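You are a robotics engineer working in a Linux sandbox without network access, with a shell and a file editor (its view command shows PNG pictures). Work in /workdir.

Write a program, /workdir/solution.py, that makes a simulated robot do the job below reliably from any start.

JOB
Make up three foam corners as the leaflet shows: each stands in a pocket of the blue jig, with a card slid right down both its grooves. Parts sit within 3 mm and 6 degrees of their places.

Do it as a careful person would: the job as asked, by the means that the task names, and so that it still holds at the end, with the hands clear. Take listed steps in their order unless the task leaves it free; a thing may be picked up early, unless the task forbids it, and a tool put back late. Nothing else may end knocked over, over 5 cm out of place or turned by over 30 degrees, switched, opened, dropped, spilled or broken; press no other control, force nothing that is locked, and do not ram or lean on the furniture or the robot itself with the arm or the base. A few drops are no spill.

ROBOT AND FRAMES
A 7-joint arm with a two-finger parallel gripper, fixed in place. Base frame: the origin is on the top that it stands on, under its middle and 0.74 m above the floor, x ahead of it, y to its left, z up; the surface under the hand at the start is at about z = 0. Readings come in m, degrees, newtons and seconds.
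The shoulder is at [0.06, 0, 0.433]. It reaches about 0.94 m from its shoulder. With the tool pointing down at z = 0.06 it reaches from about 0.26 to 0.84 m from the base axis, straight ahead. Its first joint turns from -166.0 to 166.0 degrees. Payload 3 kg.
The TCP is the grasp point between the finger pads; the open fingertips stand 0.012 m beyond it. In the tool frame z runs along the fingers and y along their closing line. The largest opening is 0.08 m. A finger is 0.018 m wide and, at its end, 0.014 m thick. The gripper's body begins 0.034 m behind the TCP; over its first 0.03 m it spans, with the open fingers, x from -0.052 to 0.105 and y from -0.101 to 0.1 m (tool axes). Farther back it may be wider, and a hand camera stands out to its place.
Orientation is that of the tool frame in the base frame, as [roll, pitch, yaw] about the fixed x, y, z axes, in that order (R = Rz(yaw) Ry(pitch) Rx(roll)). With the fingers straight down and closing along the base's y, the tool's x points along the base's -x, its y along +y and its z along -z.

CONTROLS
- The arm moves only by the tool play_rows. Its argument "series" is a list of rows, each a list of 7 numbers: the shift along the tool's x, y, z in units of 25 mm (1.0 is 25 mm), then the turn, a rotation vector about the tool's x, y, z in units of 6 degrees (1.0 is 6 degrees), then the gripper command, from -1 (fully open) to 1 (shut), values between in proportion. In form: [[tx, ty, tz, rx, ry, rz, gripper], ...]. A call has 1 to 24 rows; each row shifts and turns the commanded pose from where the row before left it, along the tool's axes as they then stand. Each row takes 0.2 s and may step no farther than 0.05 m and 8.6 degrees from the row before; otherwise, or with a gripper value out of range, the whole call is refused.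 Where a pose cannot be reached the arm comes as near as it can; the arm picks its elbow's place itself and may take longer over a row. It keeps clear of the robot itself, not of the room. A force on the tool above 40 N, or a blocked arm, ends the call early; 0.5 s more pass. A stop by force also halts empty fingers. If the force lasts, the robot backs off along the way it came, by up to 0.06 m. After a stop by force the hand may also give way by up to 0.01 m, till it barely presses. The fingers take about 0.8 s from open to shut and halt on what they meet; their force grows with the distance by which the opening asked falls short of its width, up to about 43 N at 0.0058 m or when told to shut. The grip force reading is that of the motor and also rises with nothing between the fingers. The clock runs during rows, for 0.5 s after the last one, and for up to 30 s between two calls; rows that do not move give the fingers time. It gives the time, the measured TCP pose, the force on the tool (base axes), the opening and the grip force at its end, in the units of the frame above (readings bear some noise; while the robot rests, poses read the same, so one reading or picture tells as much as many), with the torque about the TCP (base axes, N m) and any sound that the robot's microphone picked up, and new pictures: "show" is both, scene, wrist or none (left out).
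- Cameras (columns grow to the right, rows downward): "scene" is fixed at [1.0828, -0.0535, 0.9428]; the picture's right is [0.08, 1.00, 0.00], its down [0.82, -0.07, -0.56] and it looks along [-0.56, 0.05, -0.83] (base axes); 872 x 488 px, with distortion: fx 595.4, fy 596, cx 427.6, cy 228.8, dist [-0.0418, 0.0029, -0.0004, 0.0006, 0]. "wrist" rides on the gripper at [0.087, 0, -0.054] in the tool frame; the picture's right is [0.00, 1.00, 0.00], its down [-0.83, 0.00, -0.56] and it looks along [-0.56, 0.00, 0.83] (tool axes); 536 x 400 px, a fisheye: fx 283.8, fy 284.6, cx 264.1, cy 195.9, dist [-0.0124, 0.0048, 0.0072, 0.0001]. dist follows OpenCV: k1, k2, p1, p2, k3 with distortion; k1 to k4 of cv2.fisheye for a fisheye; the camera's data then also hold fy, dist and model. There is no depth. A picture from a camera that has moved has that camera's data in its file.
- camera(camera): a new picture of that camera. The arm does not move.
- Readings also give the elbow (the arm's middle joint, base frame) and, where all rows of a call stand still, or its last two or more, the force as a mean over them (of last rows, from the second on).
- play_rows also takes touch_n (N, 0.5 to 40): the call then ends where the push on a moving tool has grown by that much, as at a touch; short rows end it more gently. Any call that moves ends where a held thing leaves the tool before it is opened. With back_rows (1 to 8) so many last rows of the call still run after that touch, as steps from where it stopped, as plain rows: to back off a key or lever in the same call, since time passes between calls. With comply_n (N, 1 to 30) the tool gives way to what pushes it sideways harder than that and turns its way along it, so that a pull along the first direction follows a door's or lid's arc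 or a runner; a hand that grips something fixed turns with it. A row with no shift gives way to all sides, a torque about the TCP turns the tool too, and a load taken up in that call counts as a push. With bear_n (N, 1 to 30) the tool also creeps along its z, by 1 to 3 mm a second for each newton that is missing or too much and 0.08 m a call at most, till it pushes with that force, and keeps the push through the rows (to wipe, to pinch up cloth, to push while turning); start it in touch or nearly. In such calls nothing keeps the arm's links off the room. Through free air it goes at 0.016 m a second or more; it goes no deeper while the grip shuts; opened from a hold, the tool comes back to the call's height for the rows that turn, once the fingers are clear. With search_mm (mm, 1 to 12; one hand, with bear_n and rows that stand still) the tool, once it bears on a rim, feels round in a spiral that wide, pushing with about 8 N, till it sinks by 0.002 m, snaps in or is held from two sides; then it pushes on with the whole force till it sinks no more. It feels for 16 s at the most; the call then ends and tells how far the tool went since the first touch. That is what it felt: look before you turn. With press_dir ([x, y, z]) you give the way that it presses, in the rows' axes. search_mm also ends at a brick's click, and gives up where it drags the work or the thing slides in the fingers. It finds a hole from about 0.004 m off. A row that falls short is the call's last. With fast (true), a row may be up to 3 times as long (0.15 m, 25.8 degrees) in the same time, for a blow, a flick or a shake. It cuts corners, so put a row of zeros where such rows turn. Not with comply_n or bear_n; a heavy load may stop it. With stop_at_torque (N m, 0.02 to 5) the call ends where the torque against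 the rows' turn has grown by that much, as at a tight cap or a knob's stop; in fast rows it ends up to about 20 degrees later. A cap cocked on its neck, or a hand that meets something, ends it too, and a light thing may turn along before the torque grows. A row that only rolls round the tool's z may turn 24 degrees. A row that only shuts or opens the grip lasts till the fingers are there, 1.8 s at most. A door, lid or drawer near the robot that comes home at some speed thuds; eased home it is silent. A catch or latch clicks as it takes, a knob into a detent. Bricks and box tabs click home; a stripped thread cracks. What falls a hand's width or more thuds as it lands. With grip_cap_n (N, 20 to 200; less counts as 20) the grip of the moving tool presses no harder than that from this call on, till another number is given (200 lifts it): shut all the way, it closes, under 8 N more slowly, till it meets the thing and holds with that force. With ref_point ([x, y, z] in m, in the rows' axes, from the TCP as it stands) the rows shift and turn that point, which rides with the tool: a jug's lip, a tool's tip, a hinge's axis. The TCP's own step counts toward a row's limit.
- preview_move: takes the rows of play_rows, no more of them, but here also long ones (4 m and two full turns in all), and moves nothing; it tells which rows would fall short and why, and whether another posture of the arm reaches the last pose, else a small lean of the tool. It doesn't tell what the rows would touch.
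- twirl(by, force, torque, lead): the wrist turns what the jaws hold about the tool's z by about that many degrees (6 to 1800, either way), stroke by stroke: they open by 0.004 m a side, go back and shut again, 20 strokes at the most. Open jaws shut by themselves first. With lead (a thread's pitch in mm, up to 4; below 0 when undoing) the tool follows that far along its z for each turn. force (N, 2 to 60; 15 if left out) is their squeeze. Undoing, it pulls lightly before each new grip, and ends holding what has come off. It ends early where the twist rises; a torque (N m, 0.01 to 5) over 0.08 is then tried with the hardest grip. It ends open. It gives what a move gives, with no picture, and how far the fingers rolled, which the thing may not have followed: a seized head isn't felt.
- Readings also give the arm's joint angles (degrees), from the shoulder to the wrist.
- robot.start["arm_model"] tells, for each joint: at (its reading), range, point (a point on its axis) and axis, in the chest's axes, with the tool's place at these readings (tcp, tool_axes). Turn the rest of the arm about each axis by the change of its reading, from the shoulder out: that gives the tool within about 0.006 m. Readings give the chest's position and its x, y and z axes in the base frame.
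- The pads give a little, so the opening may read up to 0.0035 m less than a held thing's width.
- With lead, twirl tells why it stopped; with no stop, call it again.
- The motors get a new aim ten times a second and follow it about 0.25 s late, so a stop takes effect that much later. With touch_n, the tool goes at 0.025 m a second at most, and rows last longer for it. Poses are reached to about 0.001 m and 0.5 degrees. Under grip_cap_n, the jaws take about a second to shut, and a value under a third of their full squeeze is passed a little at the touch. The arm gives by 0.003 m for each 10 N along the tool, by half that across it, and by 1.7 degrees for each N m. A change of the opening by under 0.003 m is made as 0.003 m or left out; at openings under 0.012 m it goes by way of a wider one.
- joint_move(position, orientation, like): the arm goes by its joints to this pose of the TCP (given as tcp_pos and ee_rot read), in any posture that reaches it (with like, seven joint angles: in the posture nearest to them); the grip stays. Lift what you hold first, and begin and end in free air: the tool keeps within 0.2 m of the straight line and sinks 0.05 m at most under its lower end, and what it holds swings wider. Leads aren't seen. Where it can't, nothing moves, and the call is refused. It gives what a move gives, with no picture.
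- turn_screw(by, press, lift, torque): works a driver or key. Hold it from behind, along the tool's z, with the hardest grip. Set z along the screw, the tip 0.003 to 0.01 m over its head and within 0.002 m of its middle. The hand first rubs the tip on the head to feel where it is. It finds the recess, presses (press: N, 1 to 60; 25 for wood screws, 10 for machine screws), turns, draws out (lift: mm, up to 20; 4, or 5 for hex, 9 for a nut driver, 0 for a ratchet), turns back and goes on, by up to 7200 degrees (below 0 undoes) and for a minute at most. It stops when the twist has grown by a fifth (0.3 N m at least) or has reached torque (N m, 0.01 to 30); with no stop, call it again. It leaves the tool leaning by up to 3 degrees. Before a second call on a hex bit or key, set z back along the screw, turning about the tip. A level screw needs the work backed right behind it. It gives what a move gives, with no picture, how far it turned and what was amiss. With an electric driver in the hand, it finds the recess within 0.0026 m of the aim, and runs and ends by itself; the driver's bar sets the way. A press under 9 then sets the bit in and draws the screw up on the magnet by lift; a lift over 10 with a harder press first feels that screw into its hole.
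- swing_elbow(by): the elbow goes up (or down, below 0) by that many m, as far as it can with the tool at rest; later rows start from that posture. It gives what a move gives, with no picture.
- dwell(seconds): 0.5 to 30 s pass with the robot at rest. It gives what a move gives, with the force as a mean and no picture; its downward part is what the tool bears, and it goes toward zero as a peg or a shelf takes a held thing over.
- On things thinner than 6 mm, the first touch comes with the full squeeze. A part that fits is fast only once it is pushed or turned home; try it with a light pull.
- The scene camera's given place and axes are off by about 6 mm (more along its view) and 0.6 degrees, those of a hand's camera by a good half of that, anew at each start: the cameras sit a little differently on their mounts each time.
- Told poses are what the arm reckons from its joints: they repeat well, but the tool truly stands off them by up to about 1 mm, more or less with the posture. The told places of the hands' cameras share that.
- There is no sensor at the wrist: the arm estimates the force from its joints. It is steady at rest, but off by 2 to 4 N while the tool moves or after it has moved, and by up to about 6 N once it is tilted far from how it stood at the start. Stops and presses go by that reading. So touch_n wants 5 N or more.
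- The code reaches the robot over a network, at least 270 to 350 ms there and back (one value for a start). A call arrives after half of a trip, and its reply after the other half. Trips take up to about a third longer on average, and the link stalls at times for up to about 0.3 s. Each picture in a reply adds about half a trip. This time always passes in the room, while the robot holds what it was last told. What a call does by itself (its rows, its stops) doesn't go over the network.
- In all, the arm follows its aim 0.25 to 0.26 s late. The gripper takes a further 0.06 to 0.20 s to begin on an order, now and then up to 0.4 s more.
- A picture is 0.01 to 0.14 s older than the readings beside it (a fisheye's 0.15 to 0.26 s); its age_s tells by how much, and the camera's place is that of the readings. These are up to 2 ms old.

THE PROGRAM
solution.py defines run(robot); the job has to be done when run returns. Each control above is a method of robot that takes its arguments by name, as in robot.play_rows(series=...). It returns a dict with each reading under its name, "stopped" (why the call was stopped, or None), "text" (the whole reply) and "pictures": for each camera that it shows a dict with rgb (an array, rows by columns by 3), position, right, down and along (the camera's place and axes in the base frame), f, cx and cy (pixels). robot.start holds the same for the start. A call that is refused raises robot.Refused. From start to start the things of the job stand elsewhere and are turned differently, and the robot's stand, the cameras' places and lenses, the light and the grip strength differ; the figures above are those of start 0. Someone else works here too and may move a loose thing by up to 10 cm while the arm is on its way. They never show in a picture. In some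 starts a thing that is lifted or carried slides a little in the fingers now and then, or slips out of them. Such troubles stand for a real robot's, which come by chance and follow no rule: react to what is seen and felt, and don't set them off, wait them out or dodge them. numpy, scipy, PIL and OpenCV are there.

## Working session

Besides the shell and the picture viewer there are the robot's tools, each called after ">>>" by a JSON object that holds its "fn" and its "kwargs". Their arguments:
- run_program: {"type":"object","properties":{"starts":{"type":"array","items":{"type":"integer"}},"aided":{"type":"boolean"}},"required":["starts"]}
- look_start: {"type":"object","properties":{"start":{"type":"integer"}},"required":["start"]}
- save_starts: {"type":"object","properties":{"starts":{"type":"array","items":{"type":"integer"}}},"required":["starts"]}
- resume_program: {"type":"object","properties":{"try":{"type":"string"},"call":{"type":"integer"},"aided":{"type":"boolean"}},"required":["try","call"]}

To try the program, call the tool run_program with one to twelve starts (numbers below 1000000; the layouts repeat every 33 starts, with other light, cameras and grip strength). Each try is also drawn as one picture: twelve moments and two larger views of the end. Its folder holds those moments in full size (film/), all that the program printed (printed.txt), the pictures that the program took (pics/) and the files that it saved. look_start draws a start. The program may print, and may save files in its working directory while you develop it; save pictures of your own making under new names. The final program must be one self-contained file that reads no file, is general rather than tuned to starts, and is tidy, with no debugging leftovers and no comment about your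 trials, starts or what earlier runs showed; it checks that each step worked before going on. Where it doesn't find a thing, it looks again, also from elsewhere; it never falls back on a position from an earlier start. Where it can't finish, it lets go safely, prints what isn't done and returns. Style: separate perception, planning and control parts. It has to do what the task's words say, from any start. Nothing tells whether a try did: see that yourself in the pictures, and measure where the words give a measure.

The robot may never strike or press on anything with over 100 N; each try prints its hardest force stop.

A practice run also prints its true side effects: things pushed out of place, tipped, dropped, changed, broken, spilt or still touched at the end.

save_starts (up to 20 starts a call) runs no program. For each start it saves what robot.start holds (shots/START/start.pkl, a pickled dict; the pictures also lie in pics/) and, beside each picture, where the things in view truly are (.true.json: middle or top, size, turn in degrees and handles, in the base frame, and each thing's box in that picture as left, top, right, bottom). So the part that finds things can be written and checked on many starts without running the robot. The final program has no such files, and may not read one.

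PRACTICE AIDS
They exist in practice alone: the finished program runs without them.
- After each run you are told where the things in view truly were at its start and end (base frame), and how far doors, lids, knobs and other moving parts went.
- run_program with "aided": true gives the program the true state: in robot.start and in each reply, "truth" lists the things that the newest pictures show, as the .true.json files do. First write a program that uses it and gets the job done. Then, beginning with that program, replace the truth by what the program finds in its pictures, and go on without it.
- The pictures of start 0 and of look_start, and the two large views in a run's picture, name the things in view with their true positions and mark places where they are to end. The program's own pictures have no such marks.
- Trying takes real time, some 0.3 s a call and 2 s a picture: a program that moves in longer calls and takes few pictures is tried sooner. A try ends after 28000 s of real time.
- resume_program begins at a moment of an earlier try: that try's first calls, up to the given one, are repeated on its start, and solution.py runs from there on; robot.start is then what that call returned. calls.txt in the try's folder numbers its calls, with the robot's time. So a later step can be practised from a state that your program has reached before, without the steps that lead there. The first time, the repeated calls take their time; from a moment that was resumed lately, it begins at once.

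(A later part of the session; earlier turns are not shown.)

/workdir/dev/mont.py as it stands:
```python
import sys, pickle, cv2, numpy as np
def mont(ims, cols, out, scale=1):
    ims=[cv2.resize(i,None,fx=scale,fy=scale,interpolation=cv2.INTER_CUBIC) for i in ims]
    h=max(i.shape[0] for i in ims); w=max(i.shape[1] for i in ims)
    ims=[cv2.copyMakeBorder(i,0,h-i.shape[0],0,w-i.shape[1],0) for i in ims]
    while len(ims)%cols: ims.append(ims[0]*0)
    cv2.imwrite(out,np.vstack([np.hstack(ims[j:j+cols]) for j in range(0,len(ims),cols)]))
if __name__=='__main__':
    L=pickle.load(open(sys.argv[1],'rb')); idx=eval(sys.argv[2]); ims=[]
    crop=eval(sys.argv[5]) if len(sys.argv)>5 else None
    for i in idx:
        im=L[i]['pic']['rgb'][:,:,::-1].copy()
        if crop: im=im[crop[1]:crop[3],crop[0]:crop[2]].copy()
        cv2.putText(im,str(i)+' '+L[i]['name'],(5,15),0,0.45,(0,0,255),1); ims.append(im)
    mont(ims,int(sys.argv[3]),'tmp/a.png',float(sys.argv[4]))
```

```bash
cd /workdir && cat src/c_find.py
```

```text
def doubts(across, height, lean, yaw):
    """Six figures of doubt about a pose, from millimetres and degrees."""
    return np.array([across * MM, across * MM, height * MM, lean, lean, yaw])


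class Kind:
    """How a kind of thing is looked for: by the outline of its main face, of one colour, at one height."""

    def __init__(self, solid, colour, outline, level, foot, yaws, lean):
        self.solid, self.colour, self.outline = solid, colour, np.array(outline) * MM
        self.level, self.foot, self.yaws, self.lean = level * MM, foot * MM, yaws, lean


def rectangle(length, width):
    return [(-length / 2, -width / 2), (length / 2, -width / 2), (length / 2, width / 2), (-length / 2, width / 2)]


FOAMS = Kind(FOAM, "white", [(-45, -45), (-25, -45), (-25, 25), (45, 25), (45, 45), (-45, 45)],
             105, 5, range(0, 360, 6), 3.0)
JIGS = Kind(JIG, "blue", rectangle(345, 120), 14, 0, range(0, 180, 3), 0.1)
STANDS = Kind(STAND, "wood", rectangle(170, 170), 6, 0, range(0, 90, 4), 0.1)
WORKSPACE = np.array([[-0.25, -0.85], [1.1, 0.85]])


def plan_pixels(view, level, area, cell):
    """The pixels of a grid on a level plane, and which of them the picture covers."""
    xs, ys = (np.arange(area[0][i], area[1][i], cell) for i in (0, 1))
    pixels = view.project(np.dstack([*np.meshgrid(xs, ys), np.full((len(ys), len(xs)), level)]))
    return pixels, view.frames(pixels, 2)


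def outline_candidates(view, kind, area, count):
    """Poses where the kind's colour fills its outline and an edge runs round it, the best first."""
    cell = 3 * MM
    half = int(np.linalg.norm(kind.outline, axis=1).max() / cell) + 6
    pixels, covered = plan_pixels(view, kind.level, area, cell)
    colour = np.pad(view.sample(view.colour(kind.colour), pixels) * covered, half).astype(np.float32)
    flat = view.sample(view.image, pixels)
    dx, dy = (np.pad(cv2.Sobel(flat, cv2.CV_32F, *order, scale=1 / 8) * covered[..., None],
                     ((half, half), (half, half), (0, 0))) for order in ((1, 0), (0, 1)))
    xx, xy, yy = (dx * dx).sum(axis=2), (dx * dy).sum(axis=2), (dy * dy).sum(axis=2)
    best, turns = np.zeros(covered.shape, np.float32), np.zeros(covered.shape)

    def mean_under(image, mask):
        return cv2.matchTemplate(image, (mask / mask.sum()).astype(np.float32), cv2.TM_CCORR)

    for yaw in kind.yaws:
        corners = np.round((kind.outline @ turn(UP, yaw)[:2, :2].T / cell + half) * 16).astype(np.int32)
        inside, *lines = np.zeros((3, 2 * half + 1, 2 * half + 1), np.uint8)
        cv2.fillPoly(inside, [corners], 1, shift=4)
        for i, (a, b) in enumerate(zip(corners, np.roll(corners, -1, axis=0))):
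            cv2.line(lines[i % 2], a.tolist(), b.tolist(), 1, shift=4)
        c, s = float(np.cos(np.radians(yaw))), float(np.sin(np.radians(yaw)))
        slopes = [np.sqrt(np.abs(a * a * xx + 2 * a * b * xy + b * b * yy)) for a, b in ((-s, c), (c, s))]
        edges = 0
        for line, across, along in zip(lines, slopes, slopes[::-1]):
            strength = np.maximum(across - 1.2 * along - 1, 0)
            edges = edges + mean_under(cv2.GaussianBlur(strength / (strength + 5), (0, 0), 0.8), line) / 2
        filled = mean_under(colour, cv2.erode(inside, np.ones((3, 3), np.uint8)))
        if kind.solid is not FOAM:
            edges = edges + 0.4 * (filled - mean_under(colour, cv2.dilate(inside, np.ones((9, 9), np.uint8)) - inside))
        score = edges * ramp(filled, 0.1, 0.7)
        turns[score > best] = yaw
        best = np.maximum(best, score)
    found = []
    while len(found) < count and best.max() > 0.1:
        row, column = np.unravel_index(best.argmax(), best.shape)
        found.append(level_pose(area[0][0] + column * cell, area[0][1] + row * cell, kind.foot, turns[row, column]))
        cv2.circle(best, (int(column), int(row)), 8, 0, -1)
    return found


def likeness(view, solid, pose, others=()):
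    """From 0 to 1: how well the picture shows that thing at that pose."""
    edges, count = edge_support(view, solid, pose, others)
    colours = colour_support(view, solid, pose, others)[0]
    return edges * ramp(colours, 0.3, 0.7) * ramp(count, 15, 60)


def stands_on_table(view, solid, pose):
    """Whether table or board shows round a thing's foot."""
    radius = np.abs(solid.corners[:, :2]).max(axis=0) * 1.15 + 20 * MM
    angles = np.radians(np.arange(0, 360, 10))
    ring = np.clip(np.c_[np.cos(angles), np.sin(angles)] * 1.3, -1, 1) * radius
    points = transform(pose, np.c_[ring, np.zeros(len(ring))])
    pixels = view.project(points[view.sees(points, [(solid, pose)])])
    return np.sum(view.sample(view.colour("table") + view.colour("wood"), pixels)) > max(0.25 * len(pixels), 3)


def locate(view, solid, guess, doubt, others=(), ranges=None, pivot=np.eye(4)):
    """A thing's pose near a guess, and its likeness there."""
    starts = [guess] + (search_nearby(view, solid, guess, ranges, others, pivot) if ranges else [])
    fits = [fit_edges([view], solid, start, doubt, others, prior=guess)[0] for start in starts]
    merits = [likeness(view, solid, pose, others) for pose in fits]
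    return fits[int(np.argmax(merits))], max(merits)


def slide_ranges(across, yaw, step=1.5):
    return {0: (across * MM, step * MM), 1: (across * MM, step * MM), 5: (yaw, step * 1.3)}


def cards_in(stand, slots=range(len(SLOTS))):
    return [(CARD, stand @ SLOTS[i]) for i in slots]


def find_things(view, kind, area=WORKSPACE, others=(), height_doubt=2.0, tries=6):
    """Things of a kind that stand upright within an area: (pose, likeness), the best first."""
    found = []
    for candidate in outline_candidates(view, kind, area, tries):
        if any(apart(candidate, pose)[0] < 0.06 and merit > 0.7 for pose, merit in found):
            continue
        for yaw in {JIG: (0, 180), STAND: (0, 90)}.get(kind.solid, (0,)):
            guess = candidate @ level_pose(0, 0, 0, yaw)
            if stands_on_table(view, kind.solid, guess):
                found.append(locate(view, kind.solid, guess,
                                    doubts(10, height_doubt, max(kind.lean, height_doubt / 8), 6),
                                    list(others) + (cards_in(guess) if kind.solid is STAND else []),
                                    slide_ranges(9, 6, 2.2)))
    distinct = []
    for pose, merit in sorted(found, key=lambda item: -item[1]):
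        if all(apart(pose, other)[0] > 0.06 for other, _ in distinct):
            distinct.append((pose, merit))
    return distinct


def card_tip(view, card):
    """Where the low corner of a card in the fingers shows, seen edge on, as a pixel; None if no card shows."""
    tip, top = view.project(transform(card, [[CARD_WIDTH / 2, 0, CHAMFER], [CARD_WIDTH / 2, 0, CARD_HEIGHT]]))
    way = unit(top - tip)
    along, across = np.arange(-45, np.linalg.norm(top - tip), 0.5), np.arange(-14, 14.1, 0.5)
    pixels = tip + along[:, None, None] * way + across[None, :, None] * way[::-1] * [1, -1]
    patch = view.sample(view.image, pixels) / np.exp(view.cast)
    brown = patch[..., 0] - patch[..., 2]
    ridge = brown - np.maximum(np.maximum(np.roll(brown, 13, axis=1), np.roll(brown, -13, axis=1)), 0)
    column = np.maximum(ridge[along > 30], 0).mean(axis=0).argmax()
    if not 8 <= column < len(across) - 8:
        return None
    strength = ridge[:, column - 4:column + 5].max(axis=1)
    present = strength > 9
    fit = np.cumsum(~present) - np.cumsum(present)
    end = int(fit.argmax())
    if present[end:].mean() < 0.6 or end > len(along) - 60 or end < 8:
        return None
    level = np.median(strength[end + 6:end + 24])
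    rising = np.clip(strength[end - 8:end + 8] / level, 0, 1)
    row = along[end + 7] + 0.25 - 0.5 * rising.sum()
    weights = np.maximum(ridge[end + 4:end + 40, column - 8:column + 9], 0).sum(axis=0)
    side = np.sum(weights * across[column - 8:column + 9]) / weights.sum()
    return tip + row * way + side * way[::-1] * [1, -1]


def fit_held_card(view, card):
    """A held card's pose, shifted sideways so that its low corner lies where the picture shows it."""
    pixel = card_tip(view, card)
    if pixel is None:
        return None
    corner = np.array([CARD_WIDTH / 2, 0, CHAMFER])
    for _ in range(3):
        base, *moved = view.project(transform(card, corner + np.vstack([np.zeros(3), np.eye(3)[:2] * MM])))
        card = card @ make_pose([*np.linalg.solve((moved - base).T, pixel - base) * MM, 0])
    return card


class Eyes:
    """Takes pictures and knows how the hand's camera sits."""

    def __init__(self, arm, start):
        wrist, scene = start["pictures"]["wrist"], start["pictures"]["scene"]
        self.arm = arm
        self.mount, self.mount_error = inverse(arm.tool) @ camera_pose(wrist), np.eye(4)
        rows, columns = wrist["rgb"].shape[:2]
        self.wrist_cast = colour_cast(wrist["rgb"][int(0.92 * rows):, columns // 3:2 * columns // 3])
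        self.scene_cast = colour_cast(scene["rgb"])

    def wrist(self):
        picture = self.arm.picture("wrist")
        tool = make_pose(self.arm.tool[:3, 3], camera_pose(picture)[:3, :3] @ self.mount[:3, :3].T)
        return View(picture, self.wrist_cast, tool @ self.mount, self.mount_error, tool, self.arm.opening)

    def scene(self):
        picture = self.arm.picture("scene")
        return View(picture, self.scene_cast, camera_pose(picture), tool=self.arm.tool, opening=self.arm.opening)

    def calibrate(self, views, jig):
        """Fit the mount's error and the jig's pose to views from several sides; gives the jig's pose."""
        jig, self.mount_error = fit_edges(views, JIG, jig, doubts(10, 0.5, 0.1, 3), spans=(5, 4, 3, 2, 2),
                                          mount_doubt=np.array([5 * MM, 5 * MM, 9 * MM, 0.5, 0.5, 0.5]))
        for view in views:
            view.pose = view.told @ self.mount_error
        return jig
```

```bash
cd /workdir && cat src/d_plan.py; cat dev/lib.py; cat dev/base.py
```

```text
# ======================================================================================
# Planning
# ======================================================================================

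HAND_DOWN = np.diag([-1.0, 1.0, -1.0])
TRAVEL_HEIGHT = 0.19
FOAM_GRIP_DEPTH, CARD_GRIP_DEPTH = 11 * MM, 8 * MM
FOAM_OPENING, CARD_OPENING = 46 * MM, 22 * MM


class Reach:
    """What the arm can reach, from the arm's own model."""

    def __init__(self, start):
        model = start["arm_model"]
        points, along = np.array(model["point"]), np.array(model["tool_axes"])[2]
        self.shoulder = np.array(start["chest position"]) + points[0] @ np.array(start["chest axes"])
        self.stretch = np.linalg.norm(points[3] - points[0]) + np.linalg.norm(points[4] - points[3])
        hand = np.array(model["tcp"]) - points[4]
        self.hand_length = abs(hand @ along)
        self.wrist_offset = np.sqrt(hand @ hand - self.hand_length ** 2)
        self.roll_range = -np.array(model["range"][6])[::-1]

    def spare(self, tool):
        """How much farther the arm could stretch at this pose of the tool."""
        back = self.shoulder - (tool[:3, 3] - self.hand_length * tool[:3, 2])
        height = back @ tool[:3, 2]
        return self.stretch - np.hypot(height, np.linalg.norm(back - height * tool[:3, 2]) - self.wrist_offset)

    def radius(self, pose):
        return np.linalg.norm((pose[:3, 3] - self.shoulder)[:2])

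    def bearing(self, position):
        return np.degrees(np.arctan2(position[1] - self.shoulder[1], position[0] - self.shoulder[0]))

    def split(self, tool):
        """A tool's turn as its lean from straight down and its heading, counted as the last joint counts it."""
        axis = np.cross(-UP, tool[:3, 2])
        lean = axis / max(np.linalg.norm(axis), 1e-12) * angle_between(-UP, tool[:3, 2])
        upright = make_pose(axes=Rotation.from_rotvec(-lean, degrees=True).as_matrix() @ tool[:3, :3] @ HAND_DOWN)
        middle = self.roll_range.mean() + self.bearing(tool[:3, 3])
        return lean, middle + (yaw_of(upright) - middle + 180) % 360 - 180

    def roll_spare(self, tool):
        """About how many degrees the last joint stands from its nearer stop."""
        roll = self.split(tool)[1] - self.bearing(tool[:3, 3])
        return min(roll - self.roll_range[0], self.roll_range[1] - roll)

    def path(self, start, goal, stride, turn_stride=8.0):
        """Poses along the straight line, the hand turning the way round that keeps its last joint in range."""
        (lean0, yaw0), (lean1, yaw1) = self.split(start), self.split(goal)
        if apart(start, goal)[1] < 20:
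            yaw1 = yaw0 + (yaw1 - yaw0 + 180) % 360 - 180
        swing = np.hypot(np.linalg.norm(lean1 - lean0), yaw1 - yaw0) * 1.1
        count = int(max(1, np.ceil(apart(start, goal)[0] / stride), np.ceil(swing / turn_stride)))
        return [make_pose(start[:3, 3] + part * (goal[:3, 3] - start[:3, 3]),
                          Rotation.from_rotvec(lean0 + part * (lean1 - lean0), degrees=True).as_matrix()
                          @ turn(UP, yaw0 + part * (yaw1 - yaw0)) @ HAND_DOWN)
                for part in np.arange(1, count + 1) / count]


def backed_off(tool, distance):
    return tool @ make_pose((0, 0, -distance))


def at_height(pose, height):
    return shifted(pose, (height - pose[2, 3]) * UP)


def viewpoint(reach, mount, target, heading, distance=0.24):
    """A pose of the tool, high enough to travel, from which the hand's camera looks at a point along a heading."""
    upright = turn(UP, heading) @ HAND_DOWN
    natural = np.degrees(np.arcsin(mount[2, 2]))
    for slope in (60, 50, 42, 35, 28, 22):
        axes = turn(upright[:, 1], slope - natural) @ upright
        sight = axes @ mount[:3, 2]
        tool = make_pose(target - distance * sight - axes @ mount[:3, 3], axes)
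        tool = shifted(tool, sight * max(0, TRAVEL_HEIGHT - tool[2, 3]) / sight[2])
        if reach.spare(tool) > 0.015:
            return tool
    return None


def low_points(parts):
    points = np.vstack([transform(pose, np.vstack([solid.edge_points, solid.skin])) for solid, pose in parts])
    return points[points[:, 2] < max(0.16, points[:, 2].min() + MM)]


def gap(parts, things):
    """The least gap between some parts and some things, both lists of (shape, pose)."""
    points = low_points(parts)
    return min([solid.distance(transform(inverse(pose), points)).min() for solid, pose in things], default=1.0)


def clearance(parts, things):
    """The least gap between some parts and the things or the table."""
    return min(gap(parts, things), low_points(parts)[:, 2].min() - 6 * MM)


def whole_hand(tool, opening):
    return hand_parts(tool, opening) + [(HAND_FITTINGS, tool)]


class Grasp:
    """A pinch on a corner's wall. With a skew the corner swings square to the pads as they shut."""

    def __init__(self, wall, side, along, pitch, skew):
        self.choice = wall, side, along, pitch, skew
        self.pitch, self.skew = pitch, skew
        way = np.array([[1.0, 0, 0], [0, -1.0, 0]][wall])
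        point = np.array([[-45, 35, 0], [-35, 45, 0]][wall]) * MM + along * way + (FOAM_HEIGHT - FOAM_GRIP_DEPTH) * UP
        closing = np.cross(-UP, side * way)
        axes = turn(closing, pitch) @ np.c_[side * way, closing, -UP]
        self.tool = make_pose(point, turn(way, skew) @ axes)
        self.held = inverse(make_pose(point, axes))
        self.cost = abs(pitch) + 2.5 * abs(skew) + 0.4 * abs(along - 56 * MM) / MM + 3 * (side < 0)
        self.upright = abs(pitch) <= 10


GRASPS = sorted((Grasp(*choice) for choice in itertools.product(
    (0, 1), (1, -1), np.array([49, 56, 63]) * MM, range(-45, 46, 5), range(-40, 41, 5))), key=lambda g: g.cost)


def grasp_fits(reach, grasp, foam, things):
    tool = foam @ grasp.tool
    if reach.spare(tool) < 0.007 or reach.roll_spare(tool) < 20:
        return False
    way_in = [backed_off(tool, d) for d in (0, 0.012, 0.024)]
    return (all(clearance(whole_hand(pose, FOAM_OPENING), [(FOAM, foam)]) > 2 * MM for pose in way_in)
            and clearance(whole_hand(foam @ inverse(grasp.held), WALL + 3 * MM), [(FOAM, foam)]) > 1 * MM
            and all(clearance(whole_hand(pose, FOAM_OPENING), things) > 4 * MM for pose in way_in[::2]))


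def plan_grasp(reach, foam, seat, things):
    """The best grasp of a corner, and whether it serves to stand it in its seat too; None if there is none."""
    best = None
    for grasp in GRASPS:
        if best and grasp.cost >= best[0]:
            break
        tool, placing = foam @ grasp.tool, seat @ inverse(grasp.held)
        if reach.spare(tool) < 0.007:
            continue
        direct = grasp.upright and reach.roll_spare(placing) > 20 and reach.spare(placing) > 0.02
        cost = grasp.cost + 0.2 * max(0, 70 - reach.roll_spare(tool)) + 0.5 * max(0, 0.02 - reach.spare(tool)) / MM
        cost += 0.2 * max(0, 70 - reach.roll_spare(placing)) if direct else 30
        if (not best or cost < best[0]) and grasp_fits(reach, grasp, foam, things):
            best = cost, grasp, direct
    return best and best[1:]


def plan_resting_place(reach, foam, held, landmarks, things):
    """A free place within easy reach, among the landmarks, where a held corner can be stood to be taken anew."""
    corners = np.array([pose[:2, 3] for pose in landmarks])
    weights = np.array([w for w in itertools.product(range(7), repeat=len(corners)) if sum(w) == 6]) / 6
    options = []
    for (x, y), swing in itertools.product(weights @ corners, (0, -30, 30, -60, 60)):
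        place = level_pose(x, y, 6 * MM, yaw_of(foam) + swing)
        tool = place @ inverse(held)
        if reach.radius(place) < 0.76 and reach.spare(tool) > 0.02 and reach.roll_spare(tool) > 20:
            options.append((apart(place, foam)[0] + abs(swing) * MM, place, tool))
    for _, place, tool in sorted(options, key=lambda option: option[0]):
        if gap([(FOAM, place)], things) > 25 * MM and clearance(whole_hand(tool, FOAM_OPENING), things) > 6 * MM:
            return place
    return None


def card_grasps(card):
    """The two poses of the tool that pinch a card's top, and the card turned so that its x points to the camera."""
    for flip in (0, 180):
        facing = card @ level_pose(0, 0, 0, flip)
        yield facing @ make_pose((0, 0, CARD_HEIGHT - CARD_GRIP_DEPTH), np.diag([1.0, -1.0, -1.0])), facing


def roomiest(reach, options):
    """Of (tool pose, ...) options, the one that leaves the last joint the most room."""
    return max(options, key=lambda option: reach.roll_spare(option[0]))

import glob, os, json, pickle, sys
src=''.join(open(f).read() for f in sorted(glob.glob('/workdir/src/*.py')))
open('/workdir/tmp/built.py','w').write(src)
exec(compile(src,'/workdir/tmp/built.py','exec'))
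sys.path.insert(0,'/workdir/dev')
from mont import mont
IDS=sorted(int(x) for x in os.listdir('/workdir/shots') if os.path.exists(f'/workdir/shots/{x}/start.pkl'))
def shot(i): return pickle.load(open(f'/workdir/shots/{i}/start.pkl','rb'))
def truth(i,cam='scene'): return json.load(open(f'/workdir/shots/{i}/pics/000_{cam}.true.json'))['things']
SOL={'corner jig':JIG,'grooved foam corner':FOAM,'card stand':STAND,'kraft facing card':CARD}
def tpose(t): return level_pose(t['centre'][0],t['centre'][1],t['centre'][2]-t['size'][2]/2,t['yaw'])
def draw(view,items,scale=2,crop=None,label='',others=()):
    im=cv2.resize(np.clip(view.image,0,255).astype(np.uint8)[:,:,::-1],None,fx=scale,fy=scale,interpolation=cv2.INTER_CUBIC)
    for k,(s,p) in enumerate(items):
        for u in visible_edges(view,s,p,[o for j,o in enumerate(items) if j!=k]+list(others))[1]:
            cv2.circle(im,tuple(np.round((u+.5)*scale-.5).astype(int)),1 if scale>1.9 else 0,(0,0,255),-1)
    if crop: im=im[int(crop[1]*scale):int(crop[3]*scale),int(crop[0]*scale):int(crop[2]*scale)].copy()
    cv2.putText(im,str(label),(4,14),0,.5,(0,255,255),1)
    return im
np.set_printoptions(precision=2,suppress=True,linewidth=170)
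import numpy as np, cv2, pickle, json, time
from scipy.spatial.transform import Rotation as Rot

def rot_of(reply): return Rot.from_euler('xyz', reply['ee_rot'], degrees=True).as_matrix()
def euler_of(R): return [float(v) for v in Rot.from_matrix(R).as_euler('xyz', degrees=True)]
def Rz(a): return Rot.from_euler('z', a, degrees=True).as_matrix()
def Ry(a): return Rot.from_euler('y', a, degrees=True).as_matrix()
def Rx(a): return Rot.from_euler('x', a, degrees=True).as_matrix()
DOWN = np.diag([-1., 1., -1.])
CAM_P = np.array([0.087, 0, -0.054])
CAM_R = np.array([[0, 1, 0], [-0.8275, 0, -0.5615], [-0.5615, 0, 0.8275]]).T

def view_pose(target, dist, az, el, roll=0):
    """tool pose with the camera looking at target along azimuth az, el degrees below level"""
    a, e = np.radians(az), np.radians(el)
    al = np.array([np.cos(a)*np.cos(e), np.sin(a)*np.cos(e), -np.sin(e)])
    R = Rz(az) @ Ry(el-55.84) @ DOWN
    c = np.array(target) - dist*al
    return c - R @ CAM_P, R

class Arm:
    def __init__(s, robot):
        s.r = robot; s.last = robot.start; s.grip = -1; s.log = []
        s.p = np.array(s.last['tcp_pos']); s.R = rot_of(s.last)
    def take(s, rep):
        s.last = rep; s.p = np.array(rep['tcp_pos']); s.R = rot_of(rep); return rep
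    def rows(s, p, R, step=0.04, turn=8.0):
        rv = Rot.from_matrix(s.R.T @ R).as_rotvec()
        n = int(max(1, np.ceil(np.linalg.norm(p-s.p)/step), np.ceil(np.degrees(np.linalg.norm(rv))/turn)))
        out = []; Rc = s.R.copy()
        for i in range(n):
            d = Rc.T @ (p - s.p)/n
            out.append([*(d/0.025), *(np.degrees(rv)/n/6), s.grip]); Rc = Rc @ Rot.from_rotvec(rv/n).as_matrix()
        return [[float(v) for v in r] for r in out]
    def move(s, p, R=None, step=0.04, **kw):
        R = s.R if R is None else R
        rows = s.rows(np.array(p, float), R, step)
        for k in range(0, len(rows), 24):
            rep = s.take(s.r.play_rows(series=rows[k:k+24], **kw))
            if rep['stopped']: print('stopped', rep['stopped']); break
        print('move err', np.round((s.p-p)*1000,1), np.round(np.degrees(Rot.from_matrix(s.R.T@R).as_rotvec()),2), rep['joint angles'], rep['ft_force'])
        return rep
    def jmove(s, p, R, **kw):
        try:
            rep = s.take(s.r.joint_move(position=[float(v) for v in p], orientation=euler_of(R), **kw))
        except s.r.Refused as e:
            print('refused', e); return None
        print('jmove err', np.round((s.p-p)*1000,1), rep['joint angles'], rep['stopped'], rep['time'])
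        return rep
    def snap(s, name, cam='wrist'):
        s.r.dwell(seconds=0.5)
        rep = s.r.camera(camera=cam)
        s.log.append(dict(name=name, cam=cam, pic=rep['pictures'][cam], p=s.p.copy(), R=s.R.copy(), truth=rep.get('truth'), keys={k:v for k,v in rep.items() if k not in('pictures','truth')}))
        pickle.dump(s.log, open('log.pkl','wb'))
        return rep
```

View /workdir/start0/pics/000_scene.png

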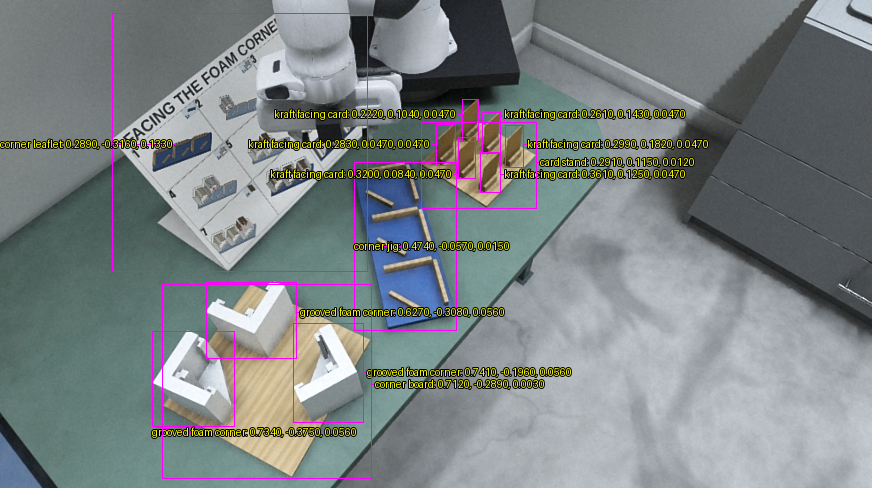

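```bash
cd /workdir && cat dev/exp2.py; cat dev/exp3.py; cat dev/mont.py; ls runs runs/*; cat runs/005_start0/printed.txt | head -80; cat runs/005_start0/calls.txt | head -40
```

```text
def run(robot):
    a = Arm(robot)
    def grip(w, **kw):
        a.grip = 1 - 2*w/0.08
        rep = a.take(robot.play_rows(series=[[0,0,0,0,0,0,a.grip]]*2, **kw)); print('grip', w, rep['gripper_width'], rep['grasp_force'], rep['ft_force'], rep['time']); return rep
    def like(p, yaw):
        az = np.degrees(np.arctan2(p[1], p[0]-.06)); q7 = (az-yaw+209) % 360 - 209
        return [az, 20, 0, 120, 0, 40, q7]
    def go(p, yaw):
        a.jmove(np.array(p), Rz(yaw)@DOWN, like=like(p, yaw))
    sc = robot.start['pictures']['scene']
    for roll in (0, 90, 180):
        R = Ry(-50) @ Rz(roll) @ DOWN
        if a.jmove(np.array([0.80,-0.02,0.47]), R): a.snap('hand', 'scene')
    F = np.array([0.6276,-0.3078,0.006]); fy = -119
    g = np.array([0.010,0.035,0.092])
    p = F + Rz(fy)@g
    grip(0.05)
    go(p+[0,0,0.07], fy+180); a.snap('pre')
    a.move(p+[0,0,0.03]); a.move(p+[0,0,0.03]); a.move(p+[0,0,0.03])
    rep = a.move(p, step=0.01, touch_n=6); print(rep['text']); a.snap('at')
    grip(0, grip_cap_n=25); a.snap('held')
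    a.move(p+[0,0,0.03], step=0.01); a.snap('lift')
    a.move(p+[0,0,0.13]); print(robot.dwell(seconds=1)['ft_force'])
    J = np.array([0.4744,-0.0558,0]); jy = 8.34
    F2 = J + Rz(jy)@np.array([-0.113+0.0032,-0.0032,0.012])
    p = F2 + Rz(jy)@g
    a.move(p+[0,0,0.13], Rz(jy+180)@DOWN)
    a.move(p+[0,0,0.03]); a.move(p+[0,0,0.025]); a.snap('hover')
    rep = a.move(p-[0,0,0.003], step=0.005, touch_n=6); print(rep['text']); a.snap('down')
    grip(0.04); a.move(p+[0,0,0.06]); a.snap('placed')
    for cx, cy, w in ((0.361,0.125,0),(0.32,0.084,1)):
        c = np.array([cx,cy,0.084])
        a.move(a.p+[0,0,0.06])
        grip(0.025); go(c+[0,0,0.13], -45); a.move(c+[0,0,0.04]); a.snap('cpre')
        a.move(c, step=0.01, touch_n=6); a.snap('cat')
        grip(0); a.snap('cheld'); a.move(c+[0,0,0.04], step=0.01); a.move(c+[0,0,0.13]); a.snap('clift'); a.snap('clift','scene')
        gv = np.array([0.012,0.0226,0.018+0.078]) if w==0 else np.array([-0.0226,-0.012,0.018+0.078])
        p = F2 + Rz(jy)@gv; R = Rz(jy+180 if w==0 else jy+90)@DOWN
        a.move(p+[0,0,0.105], R); a.move(p+[0,0,0.085]); a.move(p+[0,0,0.085]); a.snap('chover')
        a.move(p+[0,0,0.066], step=0.004, touch_n=5); a.snap('cin')
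        rep = a.move(p+[0,0,0.018], step=0.005, touch_n=5); a.snap('cdown')
        grip(0.012); a.snap('crel'); a.move(p+[0,0,0.08]); rep = a.snap('cdone'); print([t for t in rep['truth'] if 'card' in t['name'] or 'foam' in t['name']][:0])
def run(robot):
    a = Arm(robot); rng=np.random.default_rng(0)
    def like(p, yaw):
        az = np.degrees(np.arctan2(p[1], p[0]-.06)); q7 = (az-yaw+209) % 360 - 209
        return [az, 20, 0, 120, 0, 40, q7]
    for p0 in ([0.55,-0.05,0.2],[0.36,-0.05,0.2]):
        p0=np.array(p0)
        a.jmove(p0, DOWN, like=like(p0,0)); cmd=p0.copy()
        def step(d,n=1,extra=0,**kw):
            nonlocal cmd
            d=np.array(d)*1e-3
            rep=robot.play_rows(series=[[*map(float,DOWN.T@d/n/0.025),0,0,0,-1]]*n+[[0,0,0,0,0,0,-1]]*extra,**kw); cmd=cmd+d
            r2=robot.dwell(seconds=0.5)
            f=lambda r:' '.join('%5.1f'%v for v in (np.array(r['tcp_pos'])-cmd)*1e3)
            print('d',d*1e3,'|',f(rep),'|',f(r2),'|',r2['ee_rot'],rep['ft_force'],r2['ft_force'],(rep['stopped'] or '')[:16])
            if rep['stopped']: cmd=np.array(r2['tcp_pos'])
        for i in range(3): step([0,0,0])
        for i in range(4): step([0.3,0,0])
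        for i in range(4): step([0,0.3,0])
        for i in range(3): step([0,-0.5,0])
        for i in range(4): step([0,0,-2])
        for i in range(3): step([0,0,-10],4)
        step([0,0,30],2); step([20,0,0],2); step([-20,0,0],2); step([0,20,0],2); step([0,-20,0],2)
        for tn in (5,6,7):
            step([0,0,-40],10,touch_n=tn); step([0,0,40],2)
import sys, pickle, cv2, numpy as np
def mont(ims, cols, out, scale=1):
    ims=[cv2.resize(i,None,fx=scale,fy=scale,interpolation=cv2.INTER_CUBIC) for i in ims]
    h=max(i.shape[0] for i in ims); w=max(i.shape[1] for i in ims)
    ims=[cv2.copyMakeBorder(i,0,h-i.shape[0],0,w-i.shape[1],0) for i in ims]
    while len(ims)%cols: ims.append(ims[0]*0)
    cv2.imwrite(out,np.vstack([np.hstack(ims[j:j+cols]) for j in range(0,len(ims),cols)]))
if __name__=='__main__':
    L=pickle.load(open(sys.argv[1],'rb')); idx=eval(sys.argv[2]); ims=[]
    crop=eval(sys.argv[5]) if len(sys.argv)>5 else None
    for i in idx:
        im=L[i]['pic']['rgb'][:,:,::-1].copy()
        if crop: im=im[crop[1]:crop[3],crop[0]:crop[2]].copy()
        cv2.putText(im,str(i)+' '+L[i]['name'],(5,15),0,0.45,(0,0,255),1); ims.append(im)
    mont(ims,int(sys.argv[3]),'tmp/a.png',float(sys.argv[4]))
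runs:
003_start26
004_start0
005_start0
006_start0

runs/003_start26:
pics

runs/004_start0:
calls.txt
film
film.png
log.pkl
pics
printed.txt
solution.py

runs/005_start0:
calls.txt
film
film.png
log.pkl
pics
printed.txt
solution.py

runs/006_start0:
calls.txt
film
film.png
pics
printed.txt
solution.py
jmove err [ 0.3 -0.7 -0.6] [10.6, 18.0, -10.1, 109.6, 27.0, 3.1, -24.0] None 2.4
jmove err [ 0.2 -0.1  0.5] [-20.7, 18.5, 18.1, 110.0, -22.0, 2.7, -74.6] None 6.3
jmove err [-0.1 -0.5  0.1] [-58.8, 34.7, 62.3, 103.5, -74.4, 18.6, -131.4] None 10.3
grip 0.05 0.0499 0.0 [0.2, 2.1, 1.7] 13.5
jmove err [0.1 0.1 0.2] [-30.3, 43.0, 1.1, 95.6, -1.2, 41.2, -89.7] None 16.2
move err [ 0.1 -0.2  0.6] [-0.1 -0.1  0.2] [-30.3, 47.6, 1.1, 94.1, -1.5, 38.1, -89.6] [-2.0, 2.6, 1.9]
move err [ 0.   0.6 -1.1] [ 0.1 -0.   0. ] [-30.3, 47.8, 1.1, 94.1, -1.5, 38.0, -89.6] [-1.5, 1.7, 1.8]
move err [-0.1 -0.7  0.1] [0. 0. 0.] [-30.4, 47.7, 1.1, 94.0, -1.5, 38.1, -89.7] [-1.2, 1.6, 2.1]
move err [-0.5  0.   0.3] [0. 0. 0.] [-30.4, 51.3, 1.1, 92.6, -1.7, 35.9, -89.6] [-0.2, -0.1, 3.1]
time: 23.2
tcp_pos: [0.6529, -0.3335, 0.0983]
ee_rot: [-179.8, -0.1, -118.7]
ft_force: [-0.2, -0.1, 3.1]
torque: [0.21, -0.17, -0.02]
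gripper_width: 0.0499
grasp_force: 0.0
joint angles: [-30.4, 51.3, 1.1, 92.6, -1.7, 35.9, -89.6]
elbow: [0.318, -0.1491, 0.566]
joints allow a turn about the tool's z of: [240.0, -140.0]
chest position: [0.0001, 0.0001, 0.433]
chest axes: [[1.0, 0.0, 0.0], [0.0, 1.0, 0.0], [0.0, 0.0, 1.0]]
grip 0 0.0195 23.0 [-0.3, -0.1, 2.6] 27.3
move err [0.2 0.5 0.6] [0. 0. 0.] [-30.4, 47.6, 1.2, 94.1, -1.6, 38.1, -89.1] [0.6, 2.1, 1.9]
move err [-0.3 -0.5 -0.6] [0. 0. 0.] [-30.8, 36.9, 1.7, 96.2, -1.6, 46.7, -89.2] [0.1, 0.7, 0.2]
[0.2, 0.3, 1.1]
move err [-0.5 -0.4  1.6] [-0.2   0.    0.36] [-23.4, -16.6, 20.3, 171.4, 14.0, 24.9, -205.4] [1.0, 1.2, 2.0]
move err [-0.3 -0.3 -0.1] [-0.1  0.1 -0.2] [-17.7, 12.2, 2.7, 167.3, -28.0, 0.7, -175.6] [-2.2, 1.3, 2.3]
move err [ 0.6 -0.4 -0.4] [0.1 0.  0. ] [-15.3, 13.8, 0.1, 166.7, -29.0, -0.3, -174.6] [-3.1, 2.0, 2.1]
stopped stopped in row 2: the force on the tool changed by as much as was asked; the commanded pose now lies on the row's line, as far along as the tool got
move err [ 0.2  0.  24.5] [-0.1 -0.  -0. ] [-13.9, 14.6, -1.3, 166.5, -29.5, -1.1, -174.0] [-0.5, 2.4, 1.8]
time: 44.8
tcp_pos: [0.3712, -0.0388, 0.1255]
ee_rot: [-179.7, 0.1, 8.5]
ft_force: [-0.5, 2.4, 1.8]
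torque: [0.01, -0.25, -0.12]
gripper_width: 0.0191
grasp_force: 24.6
joint angles: [-13.9, 14.6, -1.3, 166.5, -29.5, -1.1, -174.0]
elbow: [0.214, -0.04, 0.7179]
joints allow a turn about the tool's z of: [360.0, -60.0]
chest position: [0.0001, 0.0001, 0.433]
chest axes: [[1.0, 0.0, 0.0], [0.0, 1.0, 0.0], [0.0, 0.0, 1.0]]
stopped in row 2: the force on the tool changed by as much as was asked; the commanded pose now lies on the row's line, as far along as the tool got
grip 0.04 0.0402 0.1 [-0.5, 2.4, 1.9] 47.9
move err [ 0.2 -0.1  0.2] [-0.1 -0.1 -0.1] [-36.0, 3.8, 25.2, 170.0, -11.5, 6.8, -187.8] [-2.1, 0.8, 0.8]
move err [0.2 0.9 0.2] [-0.   0.   0.1] [-28.7, -14.0, 26.7, 171.2, 17.3, 22.3, -207.2] [0.4, 0.4, 2.2]
grip 0.025 0.025 0.1 [0.4, 0.3, 2.2] 53.5
jmove err [ 0.   0.  -0.1] [-16.0, -10.9, 45.0, 168.8, 21.9, 20.3, 52.6] None 60.6
move err [0.  0.5 0.2] [ 0.3 -0.1 -0.1] [1.0, 16.9, 8.5, 161.3, -55.1, 3.0, 109.0] [-0.8, 1.4, 2.7]
move err [ 0.1 -0.7  0. ] [0. 0. 0.] [24.3, 27.3, -13.7, 157.2, -57.2, -7.4, 114.0] [-0.8, 1.4, 1.7]
grip 0 0.0008 43.3 [-1.1, 1.0, 2.8] 70.4
move err [ 0.3  0.7 -0.2] [ 0.1 -0.   0.1] [9.0, 16.3, 2.6, 162.7, -44.6, 1.1, 100.9] [-0.9, 0.9, 2.0]
move err [ 0.6 -0.7  0.4] [ 0.1  0.  -0.1] [-7.8, -9.9, 35.1, 169.2, 17.1, 19.5, 55.7] [-0.5, 2.2, 3.2]
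move err [-0.5  1.5 -0.5] [-0.    0.3  -0.14] [-76.8, -35.9, 84.7, 165.1, 65.5, 39.9, 119.0] [0.6, 2.3, 2.5]
move err [ 0.4 -0.3  1.4] [ 0.1 -0.1  0.2] [-83.5, -36.4, 92.8, 163.8, 71.2, 38.6, 114.8] [0.7, -0.3, 6.3]
move err [0.6 0.4 0.6] [ 0.  -0.2  0.1] [-83.7, -36.2, 93.1, 163.8, 71.6, 38.3, 114.5] [-1.0, 1.2, 8.6]
stopped stopped in row 2: the force on the tool changed by as much as was asked; the commanded pose now lies on the row's line, as far along as the tool got
move err [ 0.6  0.3 19.8] [-0.1 -0.4  0.1] [-83.6, -35.8, 92.9, 164.0, 72.0, 37.8, 114.0] [-1.4, 1.8, 6.0]
stopped stopped in row 2: the force on the tool changed by as much as was asked; the commanded pose now lies on the row's line, as far along as the tool got
move err [-0.3 -0.4 67.6] [-0.1  0.3 -0. ] [-83.7, -35.6, 92.8, 164.0, 71.6, 38.0, 114.1] [-1.5, 0.9, 3.5]
grip 0.012 0.0117 0.1 [-0.6, 1.4, 2.4] 94.5
move err [-0.4  0.6  0.1] [ 0.  -0.  -0.1] [-85.5, -35.2, 95.2, 163.6, 72.8, 37.1, 114.0] [0.0, 1.3, 3.6]
[]
move err [0.  0.  0.5] [-0.  -0.1  0.1] [-71.3, -48.8, 76.8, 165.1, 65.7, 53.6, 118.5] [0.3, 1.4, 0.2]
grip 0.025 0.0246 0.1 [0.3, 1.3, 0.1] 101.5
jmove err [-0.1 -0.3 -0.2] [-32.6, -32.3, 71.0, 173.8, 62.3, 34.8, 22.4] None 104.8
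move err [ 0.3 -0.4  0. ] [-0.   0.1 -0.1] [-94.5, -23.0, 135.3, 163.7, 91.9, 15.9, -3.8] [-0.8, 0.2, 3.9]
move err [-0.2  0.6  0.2] [-0.1 -0.1  0. ] [-96.6, -35.4, 140.0, 158.1, 106.1, 22.8, -13.6] [-0.6, 2.4, 3.0]
grip 0 0.0008 43.0 [-0.9, 2.2, 3.0] 114.6
move err [-0.1  0.3 -0.1] [ 0.1 -0.   0. ] [-93.7, -23.4, 134.8, 163.6, 91.8, 16.4, -3.5] [-0.6, 1.4, 3.4]
move err [ 0.2 -0.3  0.1] [ 0.  -0.  -0.1] [-32.7, -32.5, 71.1, 173.7, 62.6, 35.0, 22.4] [0.2, 0.6, 1.9]
move err [-0.3 -0.3 -1.1] [ 0.1  -0.1  -0.24] [-61.1, -17.1, 55.7, 172.0, 39.0, 22.6, -141.5] [-0.6, 0.0, 2.4]
move err [-0.2  0.1  0.8] [ 0.   0.  -0.1] [-66.1, -10.4, 59.3, 172.1, 34.0, 15.9, -138.3] [1.6, 1.2, 1.8]
move err [ 0.4 -0.2 -0.5] [0. 0. 0.] [-66.7, -9.9, 59.6, 172.1, 33.4, 15.4, -137.8] [1.4, 1.4, 1.6]
move err [-0.1  0.  -0.2] [0. 0. 0.] [-80.8, -2.0, 67.3, 172.9, 12.3, 8.2, -123.7] [0.3, 2.5, 2.7]
stopped stopped in row 10: the force on the tool changed by as much as was asked; the commanded pose now lies on the row's line, as far along as the tool got
move err [-0.   0.  10.9] [-0.1 -0.   0.1] [-53.3, 13.2, 19.8, 165.2, -63.3, 5.1, -68.9] [-0.2, 1.4, 3.1]
grip 0.012 0.0117 0.0 [-0.8, 2.2, 2.2] 141.4
move err [-0.5 -0.1 -0.7] [0.2 0.2 0.2] [-73.5, -8.8, 66.7, 171.8, 34.7, 14.4, -139.2] [-0.5, 0.0, 1.7]
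[]
1 2.4 s joint_move
2 3.7 s dwell
3 4.0 s camera
4 6.3 s joint_move
5 7.6 s dwell
6 7.9 s camera
7 10.3 s joint_move
8 11.6 s dwell
9 11.9 s camera
10 13.5 s play_rows
11 16.2 s joint_move
12 17.5 s dwell
13 17.8 s camera
14 19.1 s play_rows
15 20.2 s play_rows
16 21.2 s play_rows
17 23.2 s play_rows
18 24.5 s dwell
19 24.7 s camera
20 27.3 s play_rows
21 28.6 s dwell
22 28.9 s camera
23 30.4 s play_rows
24 31.7 s dwell
25 32.0 s camera
26 33.6 s play_rows
27 35.4 s dwell
28 39.4 s play_rows
29 40.8 s play_rows
30 41.8 s play_rows
31 43.1 s dwell
32 43.3 s camera
33 44.8 s play_rows
34 46.0 s dwell
35 46.3 s camera
36 47.9 s play_rows
37 49.0 s play_rows
38 50.2 s dwell
39 50.5 s camera
40 51.9 s play_rows
```

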